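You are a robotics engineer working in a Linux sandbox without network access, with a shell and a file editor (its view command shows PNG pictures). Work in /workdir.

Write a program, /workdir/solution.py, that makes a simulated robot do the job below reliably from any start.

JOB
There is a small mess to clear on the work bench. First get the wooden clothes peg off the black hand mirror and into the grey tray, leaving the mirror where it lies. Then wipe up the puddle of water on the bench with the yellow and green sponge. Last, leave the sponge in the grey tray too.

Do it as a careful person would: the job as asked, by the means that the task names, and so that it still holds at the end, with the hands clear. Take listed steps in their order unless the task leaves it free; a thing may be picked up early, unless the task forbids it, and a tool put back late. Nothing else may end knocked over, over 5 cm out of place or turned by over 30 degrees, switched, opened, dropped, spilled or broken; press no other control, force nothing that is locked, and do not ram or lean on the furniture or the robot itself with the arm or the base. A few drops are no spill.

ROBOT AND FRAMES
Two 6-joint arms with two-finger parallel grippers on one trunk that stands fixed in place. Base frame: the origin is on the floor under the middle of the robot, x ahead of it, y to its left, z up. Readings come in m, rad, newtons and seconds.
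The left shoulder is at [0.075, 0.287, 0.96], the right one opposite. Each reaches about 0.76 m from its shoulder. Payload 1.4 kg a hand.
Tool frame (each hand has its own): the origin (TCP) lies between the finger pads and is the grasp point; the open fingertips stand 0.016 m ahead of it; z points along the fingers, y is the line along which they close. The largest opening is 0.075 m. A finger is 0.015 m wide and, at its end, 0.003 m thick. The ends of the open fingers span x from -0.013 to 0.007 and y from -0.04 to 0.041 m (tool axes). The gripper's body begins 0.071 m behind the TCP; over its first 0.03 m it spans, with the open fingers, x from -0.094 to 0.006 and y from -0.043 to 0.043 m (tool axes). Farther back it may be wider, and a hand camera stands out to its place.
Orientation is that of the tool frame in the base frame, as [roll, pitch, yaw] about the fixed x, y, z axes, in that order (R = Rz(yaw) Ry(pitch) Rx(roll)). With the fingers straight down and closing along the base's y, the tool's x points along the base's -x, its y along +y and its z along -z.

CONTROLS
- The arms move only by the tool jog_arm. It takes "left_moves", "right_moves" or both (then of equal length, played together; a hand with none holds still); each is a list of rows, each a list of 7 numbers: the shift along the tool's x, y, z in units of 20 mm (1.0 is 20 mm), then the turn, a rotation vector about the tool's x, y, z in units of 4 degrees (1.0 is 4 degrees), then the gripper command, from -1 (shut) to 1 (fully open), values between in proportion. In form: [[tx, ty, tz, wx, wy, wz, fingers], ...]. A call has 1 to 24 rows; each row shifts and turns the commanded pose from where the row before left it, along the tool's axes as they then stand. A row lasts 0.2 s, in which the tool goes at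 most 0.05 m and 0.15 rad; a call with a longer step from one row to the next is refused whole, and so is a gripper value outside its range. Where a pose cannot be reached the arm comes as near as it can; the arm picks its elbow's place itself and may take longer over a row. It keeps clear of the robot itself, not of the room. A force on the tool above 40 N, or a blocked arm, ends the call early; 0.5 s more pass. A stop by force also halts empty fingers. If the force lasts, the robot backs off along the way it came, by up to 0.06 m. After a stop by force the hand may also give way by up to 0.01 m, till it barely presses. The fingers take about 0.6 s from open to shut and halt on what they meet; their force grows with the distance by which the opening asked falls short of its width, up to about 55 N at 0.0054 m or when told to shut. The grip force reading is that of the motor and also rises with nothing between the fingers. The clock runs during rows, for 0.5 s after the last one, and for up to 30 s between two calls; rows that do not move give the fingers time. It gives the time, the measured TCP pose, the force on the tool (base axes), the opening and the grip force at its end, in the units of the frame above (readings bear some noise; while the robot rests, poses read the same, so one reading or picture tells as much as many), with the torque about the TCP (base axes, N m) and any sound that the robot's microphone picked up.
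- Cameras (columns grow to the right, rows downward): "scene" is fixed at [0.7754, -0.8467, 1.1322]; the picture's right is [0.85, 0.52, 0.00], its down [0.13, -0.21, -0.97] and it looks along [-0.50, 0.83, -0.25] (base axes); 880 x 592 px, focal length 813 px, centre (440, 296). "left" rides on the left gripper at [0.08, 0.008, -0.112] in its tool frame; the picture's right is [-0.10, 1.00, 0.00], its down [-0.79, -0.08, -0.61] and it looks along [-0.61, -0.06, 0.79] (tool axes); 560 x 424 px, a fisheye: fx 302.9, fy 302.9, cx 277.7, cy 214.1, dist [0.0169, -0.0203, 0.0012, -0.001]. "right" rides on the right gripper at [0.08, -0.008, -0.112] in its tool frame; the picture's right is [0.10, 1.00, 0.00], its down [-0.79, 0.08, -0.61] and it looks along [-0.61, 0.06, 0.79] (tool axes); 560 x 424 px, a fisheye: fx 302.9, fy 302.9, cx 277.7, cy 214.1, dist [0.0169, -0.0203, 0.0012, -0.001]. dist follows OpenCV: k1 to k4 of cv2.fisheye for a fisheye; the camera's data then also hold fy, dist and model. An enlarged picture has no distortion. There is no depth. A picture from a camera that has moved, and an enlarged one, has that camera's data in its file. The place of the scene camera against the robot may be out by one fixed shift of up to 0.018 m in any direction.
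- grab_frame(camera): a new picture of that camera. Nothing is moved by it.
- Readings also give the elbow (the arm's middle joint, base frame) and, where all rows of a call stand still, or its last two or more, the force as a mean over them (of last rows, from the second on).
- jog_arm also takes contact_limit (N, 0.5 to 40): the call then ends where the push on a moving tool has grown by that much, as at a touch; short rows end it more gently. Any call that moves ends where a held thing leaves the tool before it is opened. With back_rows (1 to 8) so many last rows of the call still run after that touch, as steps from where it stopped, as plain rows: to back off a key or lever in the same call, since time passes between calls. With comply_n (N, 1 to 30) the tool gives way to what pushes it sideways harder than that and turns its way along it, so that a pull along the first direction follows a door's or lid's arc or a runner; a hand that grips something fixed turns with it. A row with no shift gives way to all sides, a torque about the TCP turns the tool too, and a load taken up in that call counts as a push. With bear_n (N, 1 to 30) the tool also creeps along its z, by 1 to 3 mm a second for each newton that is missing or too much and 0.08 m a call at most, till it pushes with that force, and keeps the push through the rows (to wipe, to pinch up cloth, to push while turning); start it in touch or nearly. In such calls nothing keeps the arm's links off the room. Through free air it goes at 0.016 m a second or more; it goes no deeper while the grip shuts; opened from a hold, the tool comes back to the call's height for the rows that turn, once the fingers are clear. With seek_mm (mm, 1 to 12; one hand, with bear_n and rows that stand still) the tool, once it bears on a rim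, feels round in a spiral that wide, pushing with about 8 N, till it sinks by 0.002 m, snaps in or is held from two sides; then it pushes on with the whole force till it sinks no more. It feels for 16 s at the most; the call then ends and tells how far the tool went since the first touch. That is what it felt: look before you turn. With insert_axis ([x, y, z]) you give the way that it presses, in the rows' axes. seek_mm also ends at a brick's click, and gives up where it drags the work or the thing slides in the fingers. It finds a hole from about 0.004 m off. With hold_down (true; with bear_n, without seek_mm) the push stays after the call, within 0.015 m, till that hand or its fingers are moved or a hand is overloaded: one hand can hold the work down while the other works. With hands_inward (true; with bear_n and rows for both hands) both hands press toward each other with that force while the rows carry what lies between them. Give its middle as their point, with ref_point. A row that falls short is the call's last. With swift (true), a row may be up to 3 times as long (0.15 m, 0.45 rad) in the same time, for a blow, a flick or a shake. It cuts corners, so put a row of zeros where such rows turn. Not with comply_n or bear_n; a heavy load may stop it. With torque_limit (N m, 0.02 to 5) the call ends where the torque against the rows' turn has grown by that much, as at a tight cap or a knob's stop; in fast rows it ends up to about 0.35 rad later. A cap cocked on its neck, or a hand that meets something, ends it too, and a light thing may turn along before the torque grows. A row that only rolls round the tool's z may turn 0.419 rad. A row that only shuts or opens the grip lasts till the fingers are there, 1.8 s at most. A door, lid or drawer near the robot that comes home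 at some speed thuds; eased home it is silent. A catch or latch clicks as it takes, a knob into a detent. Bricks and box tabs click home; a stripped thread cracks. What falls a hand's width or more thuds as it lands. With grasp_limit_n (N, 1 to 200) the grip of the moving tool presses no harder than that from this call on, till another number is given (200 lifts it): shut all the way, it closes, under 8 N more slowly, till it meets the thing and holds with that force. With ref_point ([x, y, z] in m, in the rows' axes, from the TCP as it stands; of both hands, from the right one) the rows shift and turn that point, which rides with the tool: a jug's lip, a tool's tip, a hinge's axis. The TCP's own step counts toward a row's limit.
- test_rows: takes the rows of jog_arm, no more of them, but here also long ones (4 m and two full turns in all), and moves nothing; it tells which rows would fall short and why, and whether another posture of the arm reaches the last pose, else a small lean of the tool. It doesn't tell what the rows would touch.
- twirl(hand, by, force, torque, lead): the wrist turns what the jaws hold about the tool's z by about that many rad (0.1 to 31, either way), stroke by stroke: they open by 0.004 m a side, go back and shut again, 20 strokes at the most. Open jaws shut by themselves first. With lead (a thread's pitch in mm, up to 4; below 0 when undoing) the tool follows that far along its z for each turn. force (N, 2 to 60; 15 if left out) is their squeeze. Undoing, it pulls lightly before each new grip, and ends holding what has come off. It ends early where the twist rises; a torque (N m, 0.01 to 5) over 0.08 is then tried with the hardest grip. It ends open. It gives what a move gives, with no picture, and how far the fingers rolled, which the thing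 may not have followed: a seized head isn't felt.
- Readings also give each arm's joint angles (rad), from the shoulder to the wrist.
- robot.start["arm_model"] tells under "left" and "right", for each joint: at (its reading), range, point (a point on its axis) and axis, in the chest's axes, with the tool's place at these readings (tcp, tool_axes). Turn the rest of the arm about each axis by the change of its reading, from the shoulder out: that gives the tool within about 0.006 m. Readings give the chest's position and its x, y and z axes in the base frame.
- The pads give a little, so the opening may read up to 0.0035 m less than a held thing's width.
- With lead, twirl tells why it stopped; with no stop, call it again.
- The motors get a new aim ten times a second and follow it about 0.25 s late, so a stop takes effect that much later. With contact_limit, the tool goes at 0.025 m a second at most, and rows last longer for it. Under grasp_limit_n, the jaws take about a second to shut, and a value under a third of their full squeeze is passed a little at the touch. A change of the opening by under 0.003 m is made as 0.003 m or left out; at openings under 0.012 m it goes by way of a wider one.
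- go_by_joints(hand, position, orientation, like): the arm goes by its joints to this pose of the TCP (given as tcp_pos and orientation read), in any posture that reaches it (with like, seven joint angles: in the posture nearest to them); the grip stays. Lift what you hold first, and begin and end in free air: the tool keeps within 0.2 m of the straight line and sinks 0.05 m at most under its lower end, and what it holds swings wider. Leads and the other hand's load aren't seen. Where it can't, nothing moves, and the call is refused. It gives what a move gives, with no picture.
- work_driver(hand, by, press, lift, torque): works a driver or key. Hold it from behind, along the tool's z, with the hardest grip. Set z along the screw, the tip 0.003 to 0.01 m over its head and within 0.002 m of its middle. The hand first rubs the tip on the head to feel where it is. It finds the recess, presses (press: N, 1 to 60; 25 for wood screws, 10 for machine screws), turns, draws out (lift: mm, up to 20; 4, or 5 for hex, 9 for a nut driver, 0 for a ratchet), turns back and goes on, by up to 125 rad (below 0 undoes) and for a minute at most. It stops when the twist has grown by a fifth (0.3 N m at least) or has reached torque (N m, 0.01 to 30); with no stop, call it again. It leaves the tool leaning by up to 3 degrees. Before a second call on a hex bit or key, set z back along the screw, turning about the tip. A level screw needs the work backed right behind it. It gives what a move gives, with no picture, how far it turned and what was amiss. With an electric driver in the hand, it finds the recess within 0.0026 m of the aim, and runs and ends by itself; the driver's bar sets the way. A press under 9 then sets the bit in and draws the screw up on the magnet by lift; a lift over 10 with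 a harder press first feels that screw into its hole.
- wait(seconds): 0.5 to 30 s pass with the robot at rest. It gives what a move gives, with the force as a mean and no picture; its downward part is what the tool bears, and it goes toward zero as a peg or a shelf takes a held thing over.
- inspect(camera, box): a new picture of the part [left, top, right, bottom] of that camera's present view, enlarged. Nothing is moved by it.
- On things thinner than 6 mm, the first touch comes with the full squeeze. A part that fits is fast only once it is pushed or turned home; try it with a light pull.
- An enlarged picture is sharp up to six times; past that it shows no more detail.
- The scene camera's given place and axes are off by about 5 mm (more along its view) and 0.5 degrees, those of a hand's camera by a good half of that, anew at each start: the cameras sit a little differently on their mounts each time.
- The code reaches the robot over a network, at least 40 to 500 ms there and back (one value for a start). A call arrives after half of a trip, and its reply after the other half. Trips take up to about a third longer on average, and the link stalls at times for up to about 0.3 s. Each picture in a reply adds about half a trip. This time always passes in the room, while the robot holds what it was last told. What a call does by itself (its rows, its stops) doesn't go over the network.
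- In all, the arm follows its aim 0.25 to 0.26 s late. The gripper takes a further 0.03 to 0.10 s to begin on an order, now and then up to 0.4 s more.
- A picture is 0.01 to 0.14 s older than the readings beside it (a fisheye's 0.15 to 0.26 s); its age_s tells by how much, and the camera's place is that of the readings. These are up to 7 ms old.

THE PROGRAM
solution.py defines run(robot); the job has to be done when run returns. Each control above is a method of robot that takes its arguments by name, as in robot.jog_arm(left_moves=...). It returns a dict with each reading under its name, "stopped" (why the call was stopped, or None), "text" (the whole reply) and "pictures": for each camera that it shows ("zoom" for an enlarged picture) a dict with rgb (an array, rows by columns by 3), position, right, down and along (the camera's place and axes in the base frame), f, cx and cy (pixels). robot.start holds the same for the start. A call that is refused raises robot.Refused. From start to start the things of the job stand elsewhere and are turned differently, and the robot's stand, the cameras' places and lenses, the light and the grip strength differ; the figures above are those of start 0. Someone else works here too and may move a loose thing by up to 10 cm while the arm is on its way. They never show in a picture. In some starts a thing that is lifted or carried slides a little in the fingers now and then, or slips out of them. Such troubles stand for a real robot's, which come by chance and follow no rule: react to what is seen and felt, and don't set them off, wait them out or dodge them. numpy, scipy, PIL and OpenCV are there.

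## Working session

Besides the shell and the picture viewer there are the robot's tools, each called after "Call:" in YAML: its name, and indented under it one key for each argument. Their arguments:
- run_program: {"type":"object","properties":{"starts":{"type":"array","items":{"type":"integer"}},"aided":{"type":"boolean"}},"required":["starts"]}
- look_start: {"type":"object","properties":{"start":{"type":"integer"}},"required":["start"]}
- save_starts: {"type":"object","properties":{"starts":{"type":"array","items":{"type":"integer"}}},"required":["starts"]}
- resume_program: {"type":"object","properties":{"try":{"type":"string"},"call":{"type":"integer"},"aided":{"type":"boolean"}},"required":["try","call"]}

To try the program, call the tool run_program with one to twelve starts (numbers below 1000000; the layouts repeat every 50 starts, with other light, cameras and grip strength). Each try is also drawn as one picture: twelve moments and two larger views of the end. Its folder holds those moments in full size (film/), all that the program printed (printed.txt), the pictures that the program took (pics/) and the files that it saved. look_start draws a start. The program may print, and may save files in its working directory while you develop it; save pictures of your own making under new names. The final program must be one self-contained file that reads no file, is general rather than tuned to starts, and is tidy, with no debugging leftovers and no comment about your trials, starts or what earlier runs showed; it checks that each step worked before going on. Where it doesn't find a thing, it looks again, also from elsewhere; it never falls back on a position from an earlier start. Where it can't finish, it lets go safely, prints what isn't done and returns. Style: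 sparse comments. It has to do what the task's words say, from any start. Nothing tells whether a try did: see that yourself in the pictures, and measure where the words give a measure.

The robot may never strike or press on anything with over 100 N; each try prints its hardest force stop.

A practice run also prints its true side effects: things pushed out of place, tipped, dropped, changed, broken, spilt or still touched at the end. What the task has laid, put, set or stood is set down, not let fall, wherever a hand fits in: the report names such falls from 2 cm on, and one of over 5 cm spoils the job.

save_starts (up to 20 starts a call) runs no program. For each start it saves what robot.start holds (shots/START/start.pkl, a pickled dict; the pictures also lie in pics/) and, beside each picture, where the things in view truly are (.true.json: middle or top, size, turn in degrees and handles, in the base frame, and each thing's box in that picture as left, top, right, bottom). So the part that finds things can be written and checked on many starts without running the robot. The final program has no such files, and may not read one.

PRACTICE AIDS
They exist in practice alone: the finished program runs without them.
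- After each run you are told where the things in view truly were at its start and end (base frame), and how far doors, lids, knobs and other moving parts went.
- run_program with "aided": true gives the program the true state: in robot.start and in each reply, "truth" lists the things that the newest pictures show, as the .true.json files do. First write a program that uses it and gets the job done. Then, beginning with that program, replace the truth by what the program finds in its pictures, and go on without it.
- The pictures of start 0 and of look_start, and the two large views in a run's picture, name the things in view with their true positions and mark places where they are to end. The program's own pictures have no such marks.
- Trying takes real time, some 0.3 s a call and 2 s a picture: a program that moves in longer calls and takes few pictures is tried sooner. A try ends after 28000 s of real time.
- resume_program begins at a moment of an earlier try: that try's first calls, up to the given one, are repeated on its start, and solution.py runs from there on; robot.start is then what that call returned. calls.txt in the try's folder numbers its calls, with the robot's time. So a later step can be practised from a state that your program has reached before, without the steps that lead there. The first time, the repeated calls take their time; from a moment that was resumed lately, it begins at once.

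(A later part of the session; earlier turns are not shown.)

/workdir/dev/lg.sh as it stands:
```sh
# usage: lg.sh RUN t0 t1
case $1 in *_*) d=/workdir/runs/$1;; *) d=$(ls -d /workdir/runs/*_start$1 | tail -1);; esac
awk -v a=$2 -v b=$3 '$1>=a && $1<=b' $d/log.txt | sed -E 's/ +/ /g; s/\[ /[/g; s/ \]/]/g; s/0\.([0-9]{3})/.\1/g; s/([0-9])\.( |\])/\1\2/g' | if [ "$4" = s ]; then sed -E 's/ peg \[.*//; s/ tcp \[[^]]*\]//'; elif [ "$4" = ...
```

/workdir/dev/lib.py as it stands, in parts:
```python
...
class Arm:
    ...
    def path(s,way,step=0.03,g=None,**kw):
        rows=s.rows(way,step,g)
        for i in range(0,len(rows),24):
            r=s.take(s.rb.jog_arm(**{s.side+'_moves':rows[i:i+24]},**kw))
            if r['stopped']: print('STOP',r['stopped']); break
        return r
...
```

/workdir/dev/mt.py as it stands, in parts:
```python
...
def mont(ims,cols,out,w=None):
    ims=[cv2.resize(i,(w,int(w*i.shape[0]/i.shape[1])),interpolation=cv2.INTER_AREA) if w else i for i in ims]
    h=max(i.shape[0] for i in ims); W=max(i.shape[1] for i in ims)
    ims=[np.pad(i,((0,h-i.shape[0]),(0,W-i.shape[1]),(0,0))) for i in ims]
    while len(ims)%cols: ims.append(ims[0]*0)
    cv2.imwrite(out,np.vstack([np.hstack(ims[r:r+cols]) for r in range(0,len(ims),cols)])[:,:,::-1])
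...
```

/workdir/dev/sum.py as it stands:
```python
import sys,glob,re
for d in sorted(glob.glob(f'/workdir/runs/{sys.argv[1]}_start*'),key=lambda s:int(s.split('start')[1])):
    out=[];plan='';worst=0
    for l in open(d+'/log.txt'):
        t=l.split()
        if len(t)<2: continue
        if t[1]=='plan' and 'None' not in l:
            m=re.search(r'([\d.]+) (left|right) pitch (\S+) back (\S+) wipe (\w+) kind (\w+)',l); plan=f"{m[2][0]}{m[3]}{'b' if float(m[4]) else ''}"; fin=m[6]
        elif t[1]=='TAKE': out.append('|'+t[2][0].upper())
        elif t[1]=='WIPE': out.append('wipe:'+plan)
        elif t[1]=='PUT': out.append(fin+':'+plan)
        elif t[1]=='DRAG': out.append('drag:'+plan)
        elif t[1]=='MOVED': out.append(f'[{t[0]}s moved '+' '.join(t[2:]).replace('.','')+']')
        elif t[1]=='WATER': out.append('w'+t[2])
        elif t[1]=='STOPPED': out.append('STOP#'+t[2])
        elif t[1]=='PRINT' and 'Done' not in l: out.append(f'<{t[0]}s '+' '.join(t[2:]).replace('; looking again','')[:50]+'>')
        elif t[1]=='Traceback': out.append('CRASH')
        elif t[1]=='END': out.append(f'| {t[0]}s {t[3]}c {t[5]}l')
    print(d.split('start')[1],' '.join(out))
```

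Call:
run_program:
  starts: [6,29,10,11,12,13]

```text
start 6: the program ran to its end; ended at 248 s after 163 calls; force stops 0; side effects: none; picture: runs/013_start6/film.png
truly, at the start (base frame, m): clothes peg middle [0.496, -0.1, 0.817], turned -90.0 degrees; tray middle [0.481, 0.351, 0.808], turned -174.0 degrees; sponge middle [0.642, 0.051, 0.816]; hand mirror middle [0.5, -0.1, 0.806], turned -90.0 degrees; labelled spray trigger middle [0.549, 0.3, 0.978], turned to -0.0 degrees (shut 0.0, open 22.0); labelled spray head middle [0.544, 0.319, 0.91], turned 103.0 degrees; labelled spray bottle middle [0.543, 0.325, 0.886], turned 103.0 degrees; beige jaw middle [0.504, -0.096, 0.817], turned to -0.0 degrees (shut 0.0, open 16.0)
truly, at the end (base frame, m): clothes peg middle [0.427, 0.312, 0.809], turned 65.0 degrees; tray middle [0.481, 0.351, 0.808], turned -174.0 degrees; sponge middle [0.457, 0.386, 0.82]; hand mirror middle [0.5, -0.1, 0.806], turned -90.0 degrees; labelled spray head middle [0.544, 0.319, 0.91], turned 103.0 degrees; labelled spray trigger middle [0.549, 0.3, 0.978], turned to -0.0 degrees (shut 0.0, open 22.0); beige jaw middle [0.419, 0.312, 0.809], turned to -0.0 degrees (shut 0.0, open 16.0); labelled spray bottle middle [0.543, 0.325, 0.886], turned 103.0 degrees
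truly, parts that move: labelled spray trigger turns from 0 (shut) to 22 (open) degrees: -0 at the start, -0 to -0 on the way, -0 at the end; beige jaw turns from 0 (shut) to 16 (open) degrees: -0 at the start, -0 to -0 on the way, -0 at the end; top left drawer slides from 0 (shut) to 400 (open) mm: 0 at the start, 0 to 0 on the way, 0 at the end; left cupboard door turns from 0 (shut) to 95 (open) degrees: 0 at the start, 0 to 0 on the way, 0 at the end; middle left drawer slides from 0 (shut) to 400 (open) mm: 0 at the start, 0 to 0 on the way, 0 at the end
Done: peg and sponge are in the tray, and the bench is dry.

start 29: the program ran to its end; ended at 652 s after 363 calls; force stops 0; side effects: none; picture: runs/013_start29/film.png
truly, at the start (base frame, m): clothes peg middle [0.496, -0.15, 0.817], turned -90.0 degrees; tray middle [0.528, 0.253, 0.808], turned 81.0 degrees; sponge middle [0.645, -0.013, 0.816]; hand mirror middle [0.5, -0.15, 0.806], turned -90.0 degrees; labelled spray trigger middle [0.461, 0.201, 0.978], turned to -0.0 degrees (shut 0.0, open 22.0); labelled spray head middle [0.48, 0.201, 0.91], turned -2.0 degrees; labelled spray bottle middle [0.486, 0.201, 0.886], turned -2.0 degrees; beige jaw middle [0.504, -0.146, 0.817], turned to -0.0 degrees (shut 0.0, open 16.0)
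truly, at the end (base frame, m): clothes peg middle [0.584, 0.305, 0.809], turned -70.0 degrees; tray middle [0.528, 0.253, 0.808], turned 81.0 degrees; sponge middle [0.506, 0.303, 0.82]; hand mirror middle [0.499, -0.15, 0.806], turned -90.0 degrees; labelled spray trigger middle [0.461, 0.201, 0.978], turned to -0.0 degrees (shut 0.0, open 22.0); labelled spray head middle [0.48, 0.201, 0.91], turned -2.0 degrees; labelled spray bottle middle [0.486, 0.201, 0.886], turned -2.0 degrees; beige jaw middle [0.59, 0.31, 0.809], turned to -0.0 degrees (shut 0.0, open 16.0)
truly, parts that move: labelled spray trigger turns from 0 (shut) to 22 (open) degrees: -0 at the start, -0 to -0 on the way, -0 at the end; beige jaw turns from 0 (shut) to 16 (open) degrees: -0 at the start, -0 to -0 on the way, -0 at the end; top left drawer slides from 0 (shut) to 400 (open) mm: 0 at the start, 0 to 0 on the way, 0 at the end; left cupboard door turns from 0 (shut) to 95 (open) degrees: 0 at the start, 0 to 0 on the way, 0 at the end; middle left drawer slides from 0 (shut) to 400 (open) mm: 0 at the start, 0 to 0 on the way, 0 at the end
Done: peg and sponge are in the tray, and the bench is dry.

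start 10: the program ran to its end; ended at 180 s after 109 calls; force stops 0; side effects: none; picture: runs/013_start10/film.png
truly, at the start (base frame, m): clothes peg middle [0.446, -0.15, 0.817], turned -90.0 degrees; tray middle [0.446, 0.286, 0.808], turned -171.0 degrees; sponge middle [0.561, 0.043, 0.816]; hand mirror middle [0.45, -0.15, 0.806], turned -90.0 degrees; labelled spray trigger middle [0.515, 0.238, 0.978], turned to -0.0 degrees (shut 0.0, open 22.0); labelled spray head middle [0.51, 0.256, 0.91], turned 106.0 degrees; labelled spray bottle middle [0.509, 0.262, 0.886], turned 106.0 degrees; beige jaw middle [0.454, -0.146, 0.817], turned to -0.0 degrees (shut 0.0, open 16.0); top left drawer middle [0.54, 0.185, 0.667], slid to 0.0 (shut 0.0, open 0.4)
truly, at the end (base frame, m): clothes peg middle [0.402, 0.328, 0.809], turned -7.0 degrees; tray middle [0.446, 0.286, 0.808], turned -171.0 degrees; sponge middle [0.401, 0.252, 0.82]; hand mirror middle [0.45, -0.15, 0.806], turned -90.0 degrees; labelled spray head middle [0.51, 0.256, 0.91], turned 106.0 degrees; labelled spray trigger middle [0.515, 0.238, 0.978], turned to -0.0 degrees (shut 0.0, open 22.0); beige jaw middle [0.4, 0.336, 0.809], turned to -0.0 degrees (shut 0.0, open 16.0); labelled spray bottle middle [0.509, 0.262, 0.886], turned 106.0 degrees
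truly, parts that move: labelled spray trigger turns from 0 (shut) to 22 (open) degrees: -0 at the start, -0 to -0 on the way, -0 at the end; beige jaw turns from 0 (shut) to 16 (open) degrees: -0 at the start, -0 to -0 on the way, -0 at the end; top left drawer slides from 0 (shut) to 400 (open) mm: 0 at the start, 0 to 0 on the way, 0 at the end; left cupboard door turns from 0 (shut) to 95 (open) degrees: 0 at the start, 0 to 0 on the way, 0 at the end; middle left drawer slides from 0 (shut) to 400 (open) mm: 0 at the start, 0 to 0 on the way, 0 at the end
Done: peg and sponge are in the tray, and the bench is dry.

start 11: the program ran to its end; ended at 216 s after 138 calls; force stops 0; side effects: none; picture: runs/013_start11/film.png
truly, at the start (base frame, m): clothes peg middle [0.446, -0.15, 0.817], turned -90.0 degrees; tray middle [0.466, 0.267, 0.808], turned 88.0 degrees; sponge middle [0.582, 0.009, 0.816]; hand mirror middle [0.45, -0.15, 0.806], turned -90.0 degrees; labelled spray trigger middle [0.406, 0.208, 0.978], turned to -0.0 degrees (shut 0.0, open 22.0); labelled spray head middle [0.425, 0.21, 0.91], turned 5.0 degrees; labelled spray bottle middle [0.431, 0.21, 0.886], turned 5.0 degrees; beige jaw middle [0.454, -0.146, 0.817], turned to -0.0 degrees (shut 0.0, open 16.0); top left drawer middle [0.54, 0.185, 0.667], slid to 0.0 (shut 0.0, open 0.4)
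truly, at the end (base frame, m): clothes peg middle [0.515, 0.328, 0.809], turned -93.0 degrees; tray middle [0.466, 0.267, 0.808], turned 88.0 degrees; sponge middle [0.451, 0.314, 0.82]; hand mirror middle [0.45, -0.15, 0.806], turned -90.0 degrees; labelled spray trigger middle [0.406, 0.208, 0.978], turned to -0.0 degrees (shut 0.0, open 22.0); labelled spray head middle [0.425, 0.21, 0.91], turned 5.0 degrees; labelled spray bottle middle [0.431, 0.21, 0.886], turned 5.0 degrees; beige jaw middle [0.523, 0.331, 0.809], turned to -0.0 degrees (shut 0.0, open 16.0)
truly, parts that move: labelled spray trigger turns from 0 (shut) to 22 (open) degrees: -0 at the start, -0 to -0 on the way, -0 at the end; beige jaw turns from 0 (shut) to 16 (open) degrees: -0 at the start, -0 to -0 on the way, -0 at the end; top left drawer slides from 0 (shut) to 400 (open) mm: 0 at the start, 0 to 0 on the way, 0 at the end; left cupboard door turns from 0 (shut) to 95 (open) degrees: 0 at the start, 0 to 0 on the way, 0 at the end; middle left drawer slides from 0 (shut) to 400 (open) mm: 0 at the start, 0 to 0 on the way, 0 at the end
Done: peg and sponge are in the tray, and the bench is dry.

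start 12: the program ran to its end; ended at 186 s after 117 calls; force stops 0; side effects: none; picture: runs/013_start12/film.png
truly, at the start (base frame, m): clothes peg middle [0.496, -0.15, 0.817], turned -90.0 degrees; tray middle [0.52, 0.24, 0.808], turned -90.0 degrees; sponge middle [0.589, 0.013, 0.816]; hand mirror middle [0.5, -0.15, 0.806], turned -90.0 degrees; labelled spray head middle [0.559, 0.299, 0.91], turned -173.0 degrees; labelled spray trigger middle [0.578, 0.301, 0.978], turned to -0.0 degrees (shut 0.0, open 22.0); labelled spray bottle middle [0.553, 0.298, 0.886], turned -173.0 degrees; beige jaw middle [0.504, -0.146, 0.817], turned to -0.0 degrees (shut 0.0, open 16.0); top left drawer middle [0.59, 0.185, 0.667], slid to 0.0 (shut 0.0, open 0.4)
truly, at the end (base frame, m): clothes peg middle [0.578, 0.186, 0.809], turned 62.0 degrees; tray middle [0.52, 0.24, 0.808], turned -90.0 degrees; sponge middle [0.492, 0.204, 0.82]; hand mirror middle [0.503, -0.151, 0.806], turned -92.0 degrees; labelled spray head middle [0.559, 0.299, 0.91], turned -173.0 degrees; labelled spray trigger middle [0.578, 0.301, 0.978], turned to -0.0 degrees (shut 0.0, open 22.0); labelled spray bottle middle [0.553, 0.298, 0.886], turned -173.0 degrees; beige jaw middle [0.57, 0.187, 0.809], turned to -0.0 degrees (shut 0.0, open 16.0)
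truly, parts that move: labelled spray trigger turns from 0 (shut) to 22 (open) degrees: -0 at the start, -0 to -0 on the way, -0 at the end; beige jaw turns from 0 (shut) to 16 (open) degrees: -0 at the start, -0 to -0 on the way, -0 at the end; top left drawer slides from 0 (shut) to 400 (open) mm: 0 at the start, 0 to 0 on the way, 0 at the end; left cupboard door turns from 0 (shut) to 95 (open) degrees: 0 at the start, 0 to 0 on the way, 0 at the end; middle left drawer slides from 0 (shut) to 400 (open) mm: 0 at the start, 0 to 0 on the way, 0 at the end
Done: peg and sponge are in the tray, and the bench is dry.

start 13: the program ran to its end; ended at 295 s after 153 calls; force stops 0; side effects: none; picture: runs/013_start13/film.png
truly, at the start (base frame, m): clothes peg middle [0.496, -0.15, 0.817], turned -90.0 degrees; tray middle [0.526, 0.269, 0.808], turned 92.0 degrees; sponge middle [0.643, -0.042, 0.816]; hand mirror middle [0.5, -0.15, 0.806], turned -90.0 degrees; labelled spray trigger middle [0.47, 0.206, 0.978], turned to -0.0 degrees (shut 0.0, open 22.0); labelled spray head middle [0.489, 0.209, 0.91], turned 9.0 degrees; labelled spray bottle middle [0.495, 0.21, 0.886], turned 9.0 degrees; beige jaw middle [0.504, -0.146, 0.817], turned to -0.0 degrees (shut 0.0, open 16.0); top left drawer middle [0.59, 0.185, 0.667], slid to 0.0 (shut 0.0, open 0.4)
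truly, at the end (base frame, m): clothes peg middle [0.574, 0.33, 0.809], turned -59.0 degrees; tray middle [0.526, 0.269, 0.808], turned 92.0 degrees; sponge middle [0.495, 0.316, 0.82]; hand mirror middle [0.499, -0.15, 0.806], turned -90.0 degrees; labelled spray trigger middle [0.47, 0.206, 0.978], turned to -0.0 degrees (shut 0.0, open 22.0); labelled spray head middle [0.489, 0.209, 0.91], turned 9.0 degrees; labelled spray bottle middle [0.495, 0.21, 0.886], turned 9.0 degrees; beige jaw middle [0.579, 0.337, 0.809], turned to -0.0 degrees (shut 0.0, open 16.0)
truly, parts that move: labelled spray trigger turns from 0 (shut) to 22 (open) degrees: -0 at the start, -0 to -0 on the way, -0 at the end; beige jaw turns from 0 (shut) to 16 (open) degrees: -0 at the start, -0 to -0 on the way, -0 at the end; top left drawer slides from 0 (shut) to 400 (open) mm: 0 at the start, 0 to 0 on the way, 0 at the end; left cupboard door turns from 0 (shut) to 95 (open) degrees: 0 at the start, 0 to 0 on the way, 0 at the end; middle left drawer slides from 0 (shut) to 400 (open) mm: 0 at the start, 0 to 0 on the way, 0 at the end
Done: peg and sponge are in the tray, and the bench is dry.
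```

```bash
cd /workdir; python3 dev/sum.py 013
```

```text
6 |P bench:r18 |P tray:l-10 |S drag:l45 |S wipe:l42b tray:l42b w0 w0 | 248s 163c 30l
10 |P tray:l34 |S wipe:l35b tray:l35b w0 w0 | 180s 109c 23l
11 |P tray:l34 |S drag:r45 |S [133s moved peg [ 239 -795 8]] wipe:l35b tray:l35b [186s moved peg [-238 792 -2]] w0 w0 | 216s 138c 26l
12 |P tray:l42 |S wipe:l35b tray:l35b w0 w0 | 186s 117c 22l
13 |P bench:r10 |P tray:l-10 |S drag:r45 |S wipe:l35b tray:l35b w0 w0 | 294s 153c 29l
29 |P bench:r10 |P tray:l-10 |S drag:r45 |S wipe:l35b tray:l35b w7 wipe:l35b tray:l35b w0 w12 |S wipe:l35b tray:l35b w7 wipe:l35b tray:l35b w0 w14 |S wipe:l35b tray:l35b w0 w0 | 651s 363c 62l
```

```bash
cd /workdir; ls runs/013_start29/ov | grep w; grep -n WATER runs/013_start29/log.txt; cat dev/ov.py; cat dev/mt.py; python3 - <<'E'
import sys,glob; sys.path.insert(0,'dev')
from mt import mont
import cv2
fs=sorted(glob.glob('runs/013_start29/ov/*w.jpg'))
mont([cv2.imread(f) for f in fs],3,'tmp/m0.png',1400)
E
ls runs/013_start29/pics | grep zoom | head -30
```

```text
027w.jpg
030w.jpg
032w.jpg
043w.jpg
046w.jpg
048w.jpg
058w.jpg
060w.jpg
102:  279 WATER 7 share 1.00
118:  332 WATER 0 share 1.00
130:  358 WATER 12 share 1.00
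168:  450 WATER 7 share 1.00
184:  501 WATER 0 share 1.00
196:  529 WATER 14 share 1.00
231:  616 WATER 0 share 1.00
244:  644 WATER 0 share 1.00
import sys,glob,cv2,numpy as np,os; sys.path.insert(0,'/workdir/dev')
from mt import mont
ims=[]; w=int(sys.argv[2]); cols=int(sys.argv[3])
for run in sys.argv[1].split(','):
    d=sorted(glob.glob(f'/workdir/runs/*_start{run}'))[-1] if '_' not in run else '/workdir/runs/'+run
    fs=sorted(glob.glob(d+'/ov/*.jpg'))
    if len(sys.argv)>4:
        keep=set()
        for a in sys.argv[4].split(','):
            lo,hi=(a.split('-')+[a])[:2]; keep|=set(range(int(lo),int(hi)+1))
        fs=[f for f in fs if int(os.path.basename(f)[:3]) in keep]
    for f in fs:
        im=cv2.imread(f)[:,:,::-1]
        ims.append(np.vstack([im[:26],im[110:]]) if im.shape[0]==424 else im)
mont(ims,cols,'/workdir/tmp/m0.png',w)
import sys; sys.path.insert(0,'dev')
from lib import *
def mont(ims,cols,out,w=None):
    ims=[cv2.resize(i,(w,int(w*i.shape[0]/i.shape[1])),interpolation=cv2.INTER_AREA) if w else i for i in ims]
    h=max(i.shape[0] for i in ims); W=max(i.shape[1] for i in ims)
    ims=[np.pad(i,((0,h-i.shape[0]),(0,W-i.shape[1]),(0,0))) for i in ims]
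    while len(ims)%cols: ims.append(ims[0]*0)
    cv2.imwrite(out,np.vstack([np.hstack(ims[r:r+cols]) for r in range(0,len(ims),cols)])[:,:,::-1])
if __name__=='__main__':
    ims=[]
    for s in [0,3,4]:
        T,out=pickle.load(open(f'runs/007_start{s}/cal.pkl','rb'))
        for o in out:
            im=o['pic']['rgb'].copy(); 
            if o['tag']=='scene': im=cv2.resize(im,(560,377))
            else: im=im[::-1,::-1].copy()
            cv2.putText(im,f"{s} {o['tag']} {o['side']}",(5,20),0,.7,(255,0,0),2); ims.append(im)
    mont(ims,4,'tmp/m0.png',450)
188_zoom.json
188_zoom.png
215_zoom.json
215_zoom.png
233_zoom.json
233_zoom.png
290_zoom.json
290_zoom.png
315_zoom.json
315_zoom.png
334_zoom.json
334_zoom.png
386_zoom.json
386_zoom.png
405_zoom.json
405_zoom.png
```

View /workdir/tmp/m0.png

```text
read_image /workdir/tmp/m0.png failed: ret.returncode=1, ret.stderr=b'convert: the picture is 4200x1875 pixels; each side may be at most 4096\n'
```

```bash
cd /workdir; python3 - <<'E'
import sys,glob; sys.path.insert(0,'dev')
from mt import mont
import cv2
fs=sorted(glob.glob('runs/013_start29/ov/*w.jpg'))
mont([cv2.imread(f) for f in fs],3,'tmp/m0.png',500)
fs=sorted(glob.glob('runs/013_start29/pics/*zoom.png'))
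mont([cv2.imread(f)[::-1,::-1,::-1] for f in fs],4,'tmp/m1.png',400)
E
```

```text
(no output)
```

View /workdir/tmp/m0.png

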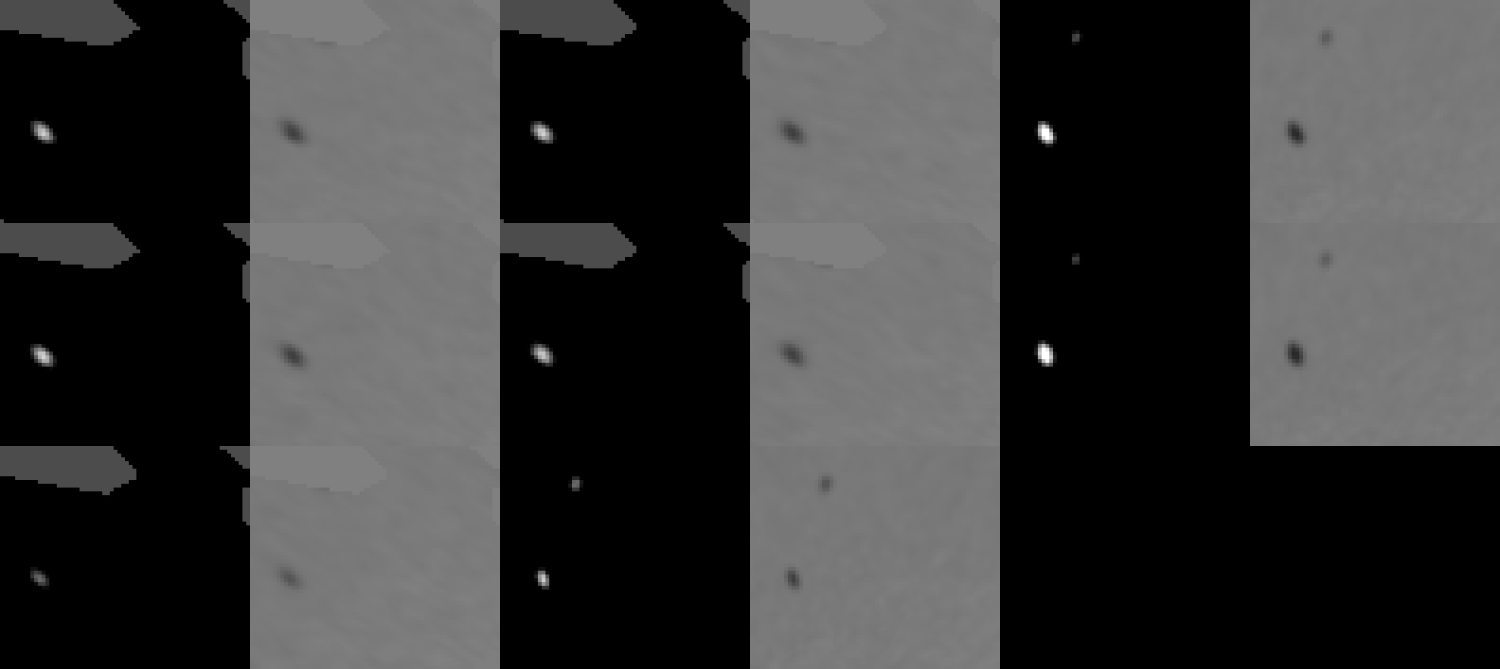

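View /workdir/tmp/m1.png

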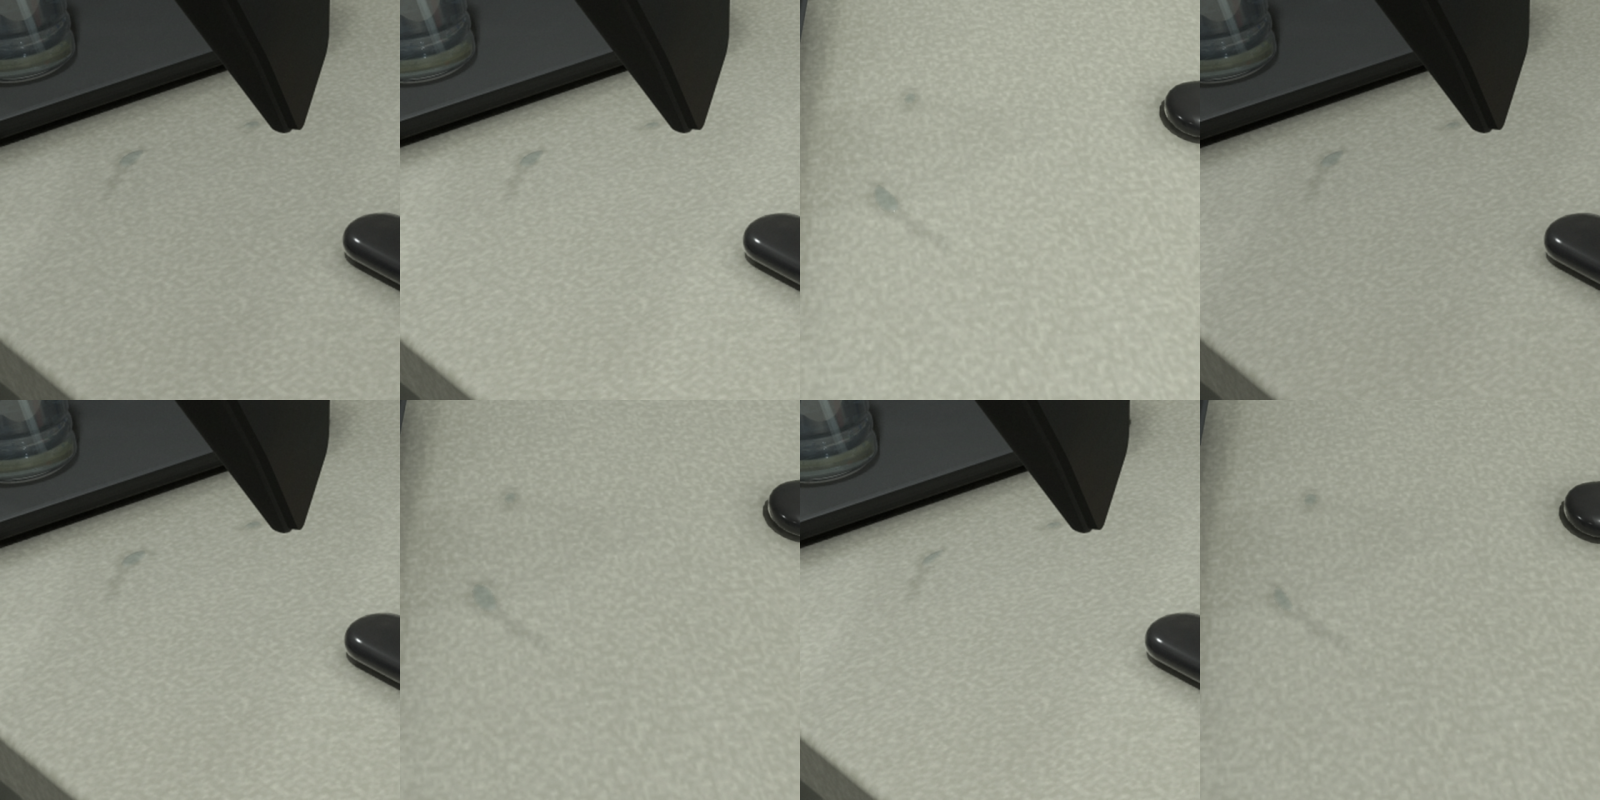

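```bash
cd /workdir; grep survey runs/013_start29/log.txt; bash dev/lg.sh 29 200 335 s; python3 dev/ov.py 29 560 3 24-29
```

```text
   28 survey water 948 [0.492 0.05 ] [0.062 0.076] bottle [0.491 0.203] mount [array([-3.645, -1.998, -1.172]), array([-1.891, -1.478,  0.54 ])]
 202 move l 1 [.581 .013 .856] err [0.4 -1.2 1.4] 0.2 gap .0749 0.1N D .480 # 114
 202 look 21 l m0.9 s0.9 fix [5 5 -7] [0.4 2.2 1.1] sp [.613 .003 2.807]
 205 move l 1 [.589 .011 .836] err [-1.2 -0.1 -5.7] 0.3 gap .0749 0.0N D .484 # 117
 207 move l 1 [.589 .013 .839] err [-0.8 2.7 -2.1] 0.7 gap .0749 0.0N D .485 # 119
 210 move l 1 [.593 .006 .849] err [3.1 -4.3 7.7] 1.3 gap .0749 0.0N D .486 # 121
 210 look 22 l m0.9 s0.9 fix [6 6 -7] [0.4 2.2 1.1] sp [.613 .002 2.807]
 214 move l 1 [.587 .012 .836] err [-3.1 2.5 -5.7] 1.0 gap .0749 0.1N D .484 # 125
 217 move l 1 [.591 .009 .843] err [0.7 -0.8 1.4] 0.4 gap .0749 0.0N D .486 # 127
 217 look 23 l m0.8 s1.0 fix [6 6 -6] [0.4 2.3 1] sp [.613 .003 2.807]
 220 move l 1 [0.6 .009 .826] err [0.2 1.7 -0.8] 0.2 gap .0749 0.1N D .491 # 130
 220 look 24 l m0.9 s0.9 fix [5 5 -6] [0.3 2.4 1] sp [.614 .003 2.805]
 229 move l 1 [.587 .015 .869] err [-1.7 0.3 -0.9] 0.3 gap .0423 6.1N D .488 # 135
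 229 plan sponge held 15.6 left pitch 35 back .014 wipe True kind tray [.516 .308 -1.456]
 229 WIPE left # 135
 235 move l 11 [.416 -0.02 0.87] err [-2.7 1.8 1.5] 0.6 gap .0423 6.1N D .482 # 137
 235 look 25 l f0.8 t0.8 m0.8 fix [10 8 -3] [0.3 3.4 1.8] sp [.426 -0.01 .784]
 238 move l 1 [.424 -.027 .853] err [-0.2 -0.5 1] 0.2 gap .0423 6.2N D .480 # 140
 241 move l 1 [.431 -.032 .831] err [-0 1.7 4] 0.5 gap .0423 6.6N D .484 # 142
 244 move l 1 [0.43 -.033 .828] err [-1 0.1 1.8] 0.9 gap .0423 7.7N D .482 # 144
 260 move l 14 [.446 .003 .863] err [1.9 -0.6 -5.1] 1.3 gap .0423 6.3N D .466 # 148
 260 plan sponge held 10.6 left pitch 35 back .014 wipe False kind tray [.516 .308 -1.466]
 260 PUT left [.516 .308 -1.466] # 148
 275 move l 50 [.495 .321 0.87] err [-2.6 -0.5 -2.4] 0.8 gap .0423 5.9N D .427 # 152
 275 look 26 l t0.9 p0.9 fix [8 7 2] [-1.1 2.6 1.2] sp [.496 .307 -1.46]
 279 move l 1 [.504 .321 .856] err [0.3 -0.3 0.3] 0.3 gap .0423 6.0N D .430 # 155
 279 look 27 r f0.9 t0.8 m0.9 fix [5 -1 0] [1.9 2.1 -0.9] sp [.506 .307 -1.466]
 279 WATER 7 share 1.00
 283 move l 1 [.497 .322 0.87] err [-1.1 1.3 -2.6] 0.6 gap .0423 6.3N D .430 # 159
 283 plan sponge held 16.1 left pitch 35 back .014 wipe True kind tray [.516 .308 -1.468]
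 283 WIPE left # 159
 295 move l 38 [.424 0.01 .868] err [1 -0.6 -0.6] 0.4 gap .0423 5.5N D .461 # 162
 295 look 28 l f0.8 t0.7 m0.8 fix [10 7 -0] [-0.3 5.3 1.5] sp [.434 0.02 .786]
 298 move l 1 [.429 .005 .854] err [0.5 -1.1 2.6] 0.7 gap .0423 5.9N D .449 # 165
 301 move l 1 [.438 .002 .833] err [1.4 1.8 6.1] 0.7 gap .0423 6.8N D .455 # 167
 304 move l 1 [.437 .001 .829] err [0.5 0.5 2.5] 0.8 gap .0423 7.1N D .453 # 169
 314 move l 10 [.425 .012 .864] err [2.2 1 -4.1] 0.8 gap .0423 5.7N D .445 # 172
 314 plan sponge held 10.6 left pitch 35 back .014 wipe False kind tray [.516 .308 -1.471]
 314 PUT left [.516 .308 -1.471] # 172
 329 move l 53 [.494 .319 .868] err [-3.8 -2.1 -4.7] 0.9 gap .0423 6.1N D .417 # 176
 329 look 29 l t0.9 p0.9 fix [9 7 5] [-1.1 3.9 0.8] sp [.495 .305 -1.468]
 332 move l 1 [.504 .321 .854] err [-0.5 0.1 -1.1] 0.4 gap .0423 6.0N D .423 # 179
 332 look 30 r f0.9 t0.8 m0.9 fix [5 -1 -0] [1.9 2.1 -0.9] sp [.505 .308 -1.475]
 332 WATER 0 share 1.00
```

View /workdir/tmp/m0.png

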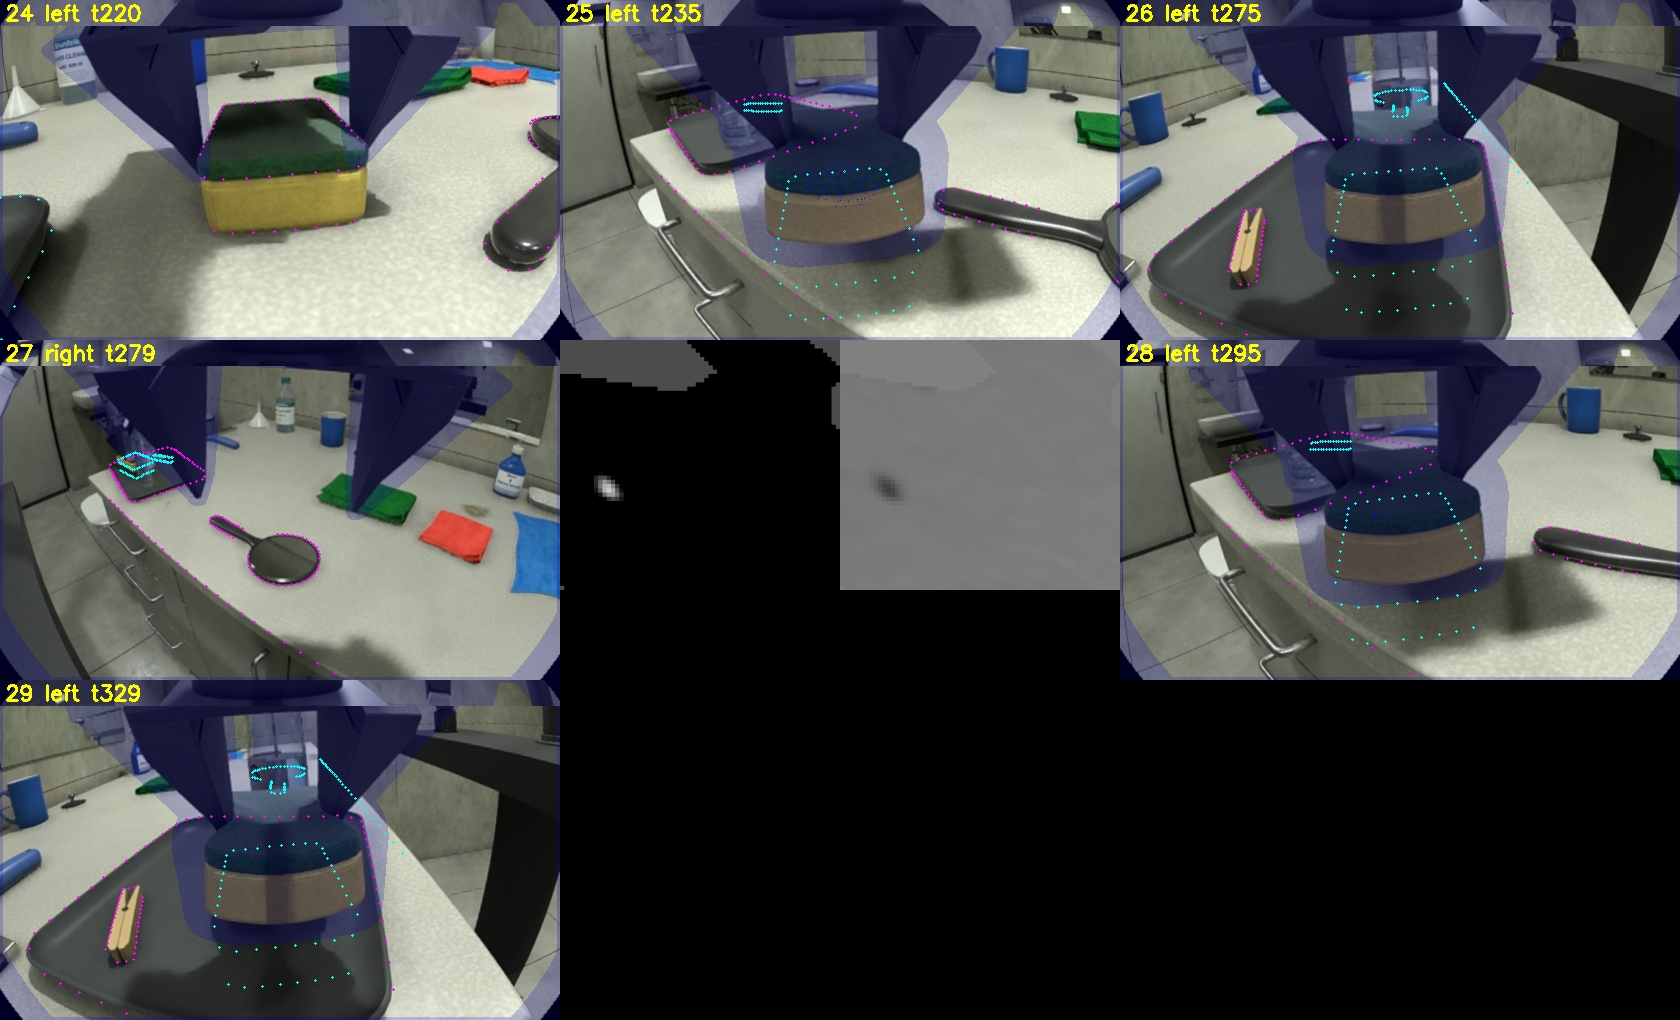

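```bash
cd /workdir; bash dev/lg.sh 11 110 190 p | grep -v move; python3 dev/ov.py 11 560 3 15-23
```

```text
 124 look 14 l m1.0 s0.9 fix [2 -3 4] [-0.6 -2.3 -0.4] peg [.525 0.34 -1.606]
 127 look 15 l m0.9 s0.9 fix [2 -3 4] [-0.6 -2.3 -0.5] peg [.526 0.34 -1.606]
 129 look 16 l m0.8 s0.9 fix [3 -3 4] [-0.4 -2.4 -0.4] peg [.526 0.34 -1.606]
 133 MOVED peg [239 -795 8]
 133 look 17 l m0.9 s0.9 p0.7 fix [3 -2 4] [-0.4 -2.3 -0.3] peg [.765 -.455 -1.461]
 135 look 18 l m0.9 s0.9 p0.6 fix [3 -2 4] [-0.4 -2.3 -0.4] peg [.766 -.458 -1.575]
 138 look 19 l m0.8 s0.9 fix [3 -2 4] [-0.3 -2.2 -0.4] peg [.765 -.457 -1.576]
 147 plan sponge held 14.7 left pitch 35 back .014 wipe True kind tray [.461 .318 -1.606]
 147 WIPE left # 97
 155 look 20 l m0.6 fix [8 -7 1] [-0.5 -1.5 -0.3] peg [.765 -.458 -1.576]
 174 plan sponge held 9.9 left pitch 35 back .014 wipe False kind tray [.462 .318 -1.606]
 174 PUT left [.462 .318 -1.606] # 110
 186 MOVED peg [-238 792 -2]
 186 look 21 l t0.9 p0.9 fix [12 11 2] [-0.8 -1.7 -0.2] peg [.527 .334 -1.613]
 189 look 22 r f0.8 t0.9 m0.9 p1.0 fix [0 -2 7] [-1.3 -2.7 1.5] peg [.527 .335 -1.625]
 189 WATER 0 share 1.00
```

View /workdir/tmp/m0.png

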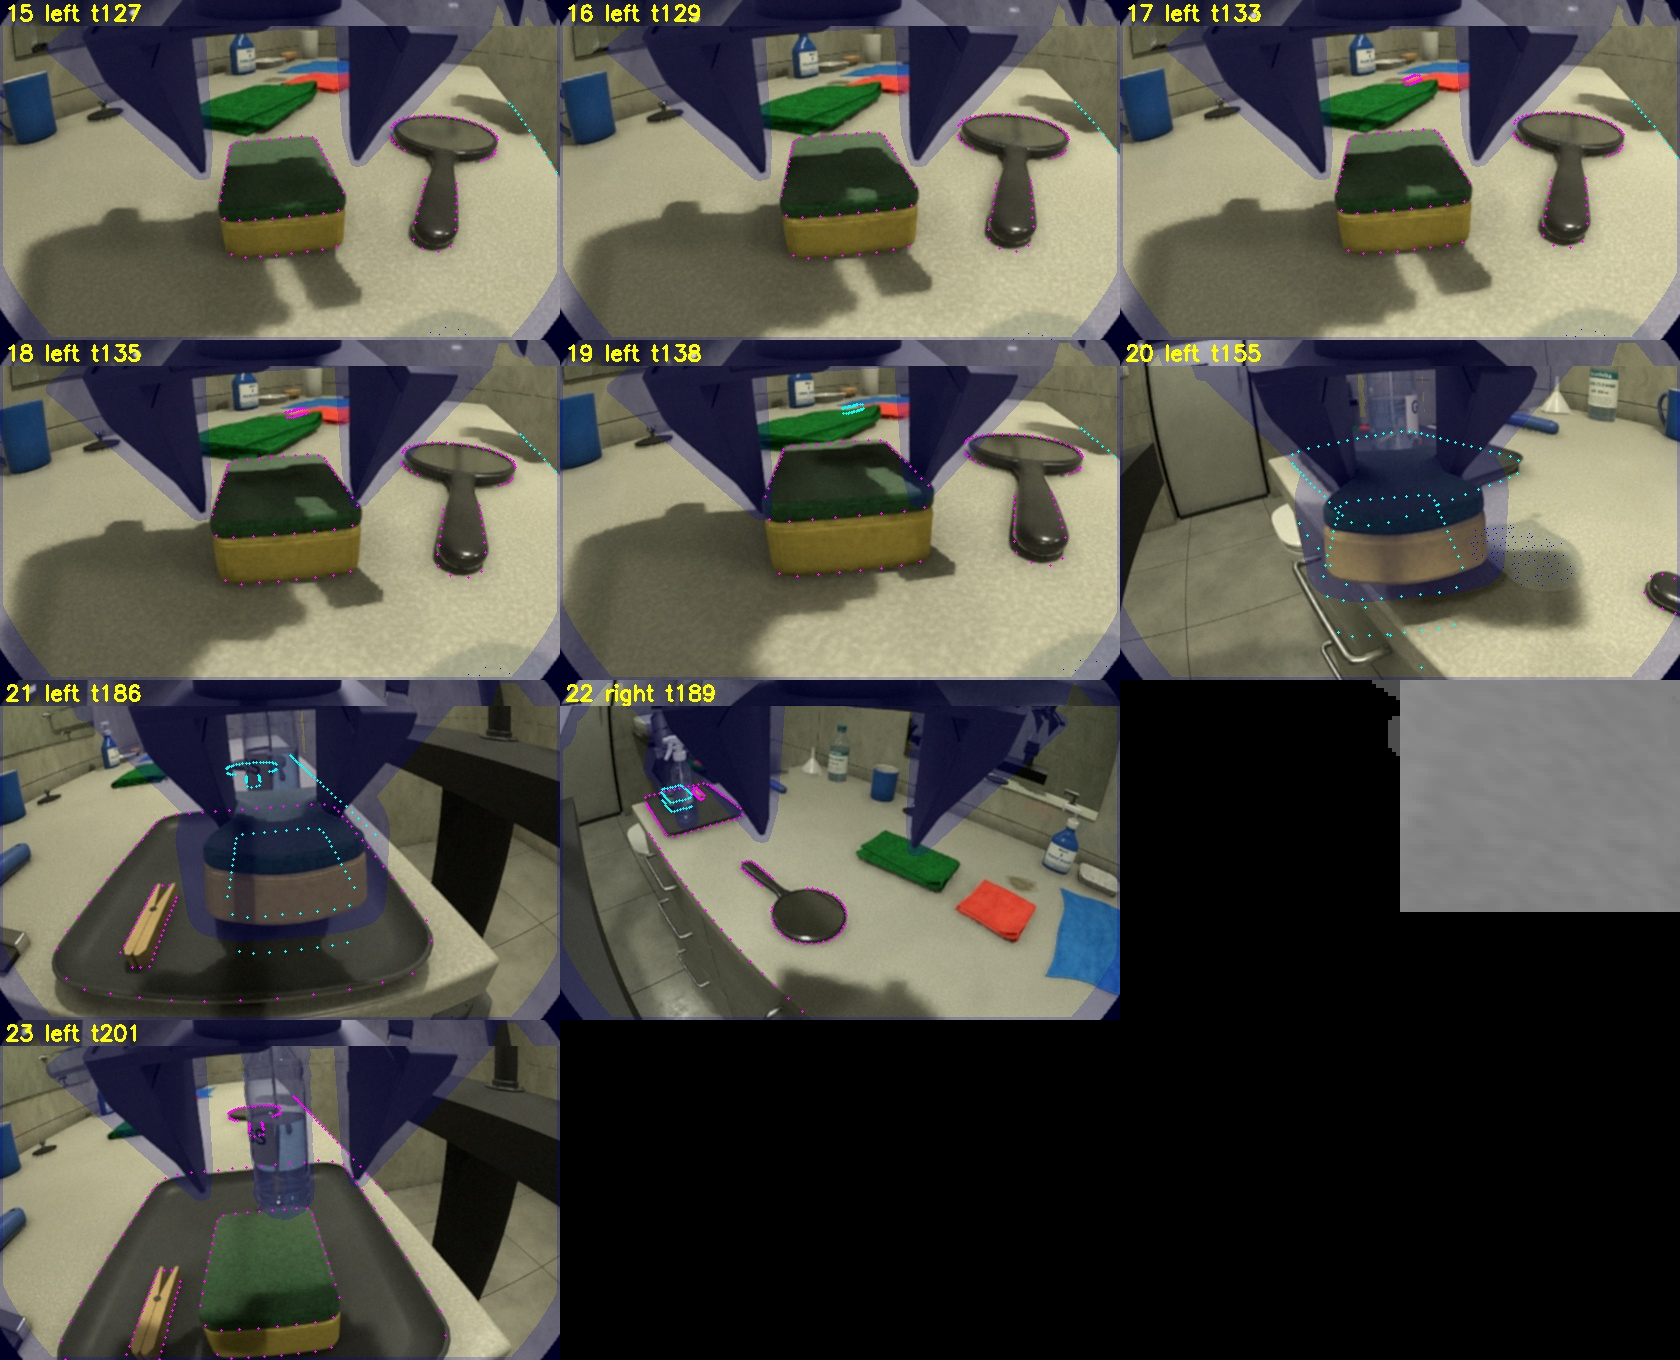

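```bash
cd /workdir; bash dev/lg.sh 12 28 75 p; python3 dev/ov.py 12 560 3 5-10
```

```text
 28 move r 10 [.312 -.364 1.069] err [0.6 -0.4 0.1] 0.1 gap .0750 0.1N D .398 # 16
 28 look 4 r f0.9 t0.8 m0.9 s0.9 p0.9 fix [0 -3 -2] [1 2.6 -2] peg [.506 -0.15 1.61]
 28 plan sponge 5.1 left pitch 35 back .014 wipe True kind tray [.508 .204 1.056]
 28 survey water 898 [.487 .049] [0.06 .074] bottle [.552 .302] mount [array([-.333, -.184, -4.588]), array([-.074, .777, 2.71])]
 28 TAKE peg # 17
 28 plan peg 10.6 left pitch 42 back .000 wipe False kind tray [0.57 0.18 1.056]
 28 PARK right # 17
 38 move l 32 [.492 -.128 .877] err [-2.4 -2.7 0.6] 0.5 gap .0750 0.1N D .483 # 20
 38 look 5 l f0.6 m0.9 p0.8 fix [5 2 -4] [2.8 -1.4 1.1] peg [.505 -.145 1.582]
 43 move l 1 [.501 -.127 .845] err [-2.1 0.9 -1.6] 0.8 gap .0360 0.0N D .488 # 24
 43 look 6 l f0.7 m0.8 p0.7 fix [4 0 -4] [2.9 -1.6 0.7] peg [.505 -.142 1.577]
 46 move l 1 [.505 -.132 .834] err [1.1 0.6 2.8] 0.4 gap .0360 0.1N D .489 # 27
 48 move l 1 [.504 -.134 .832] err [0 -1 0.4] 0.3 gap .0360 0.0N D .489 # 29
 48 look 7 l f0.7 m0.8 p0.7 fix [6 0 -5] [2.8 -1.4 0.6] peg [.505 -.139 1.573]
 55 move l 1 [.496 -.124 .855] err [-0.6 1.9 -2] 0.5 gap .0129 15.6N D .507 # 34
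 55 plan peg held 1.7 left pitch 42 back .000 wipe False kind tray [0.57 0.18 1.056]
 55 PUT left [0.57 0.18 1.056] # 34
 66 move l 19 [.551 .176 .867] err [0.9 0 2.1] 0.7 gap .0129 15.4N D .478 # 37
 66 look 8 l t0.9 fix [-1 -2 -0] [1.9 -0.6 0.2] peg [.551 .176 1.053]
 69 move l 1 [.555 .176 .846] err [-1.5 1.2 -2] 0.4 gap .0129 15.2N D .481 # 40
 72 move l 1 [.566 .172 .822] err [0 -0.1 0.7] 0.3 gap .0129 15.4N D .487 # 42
```

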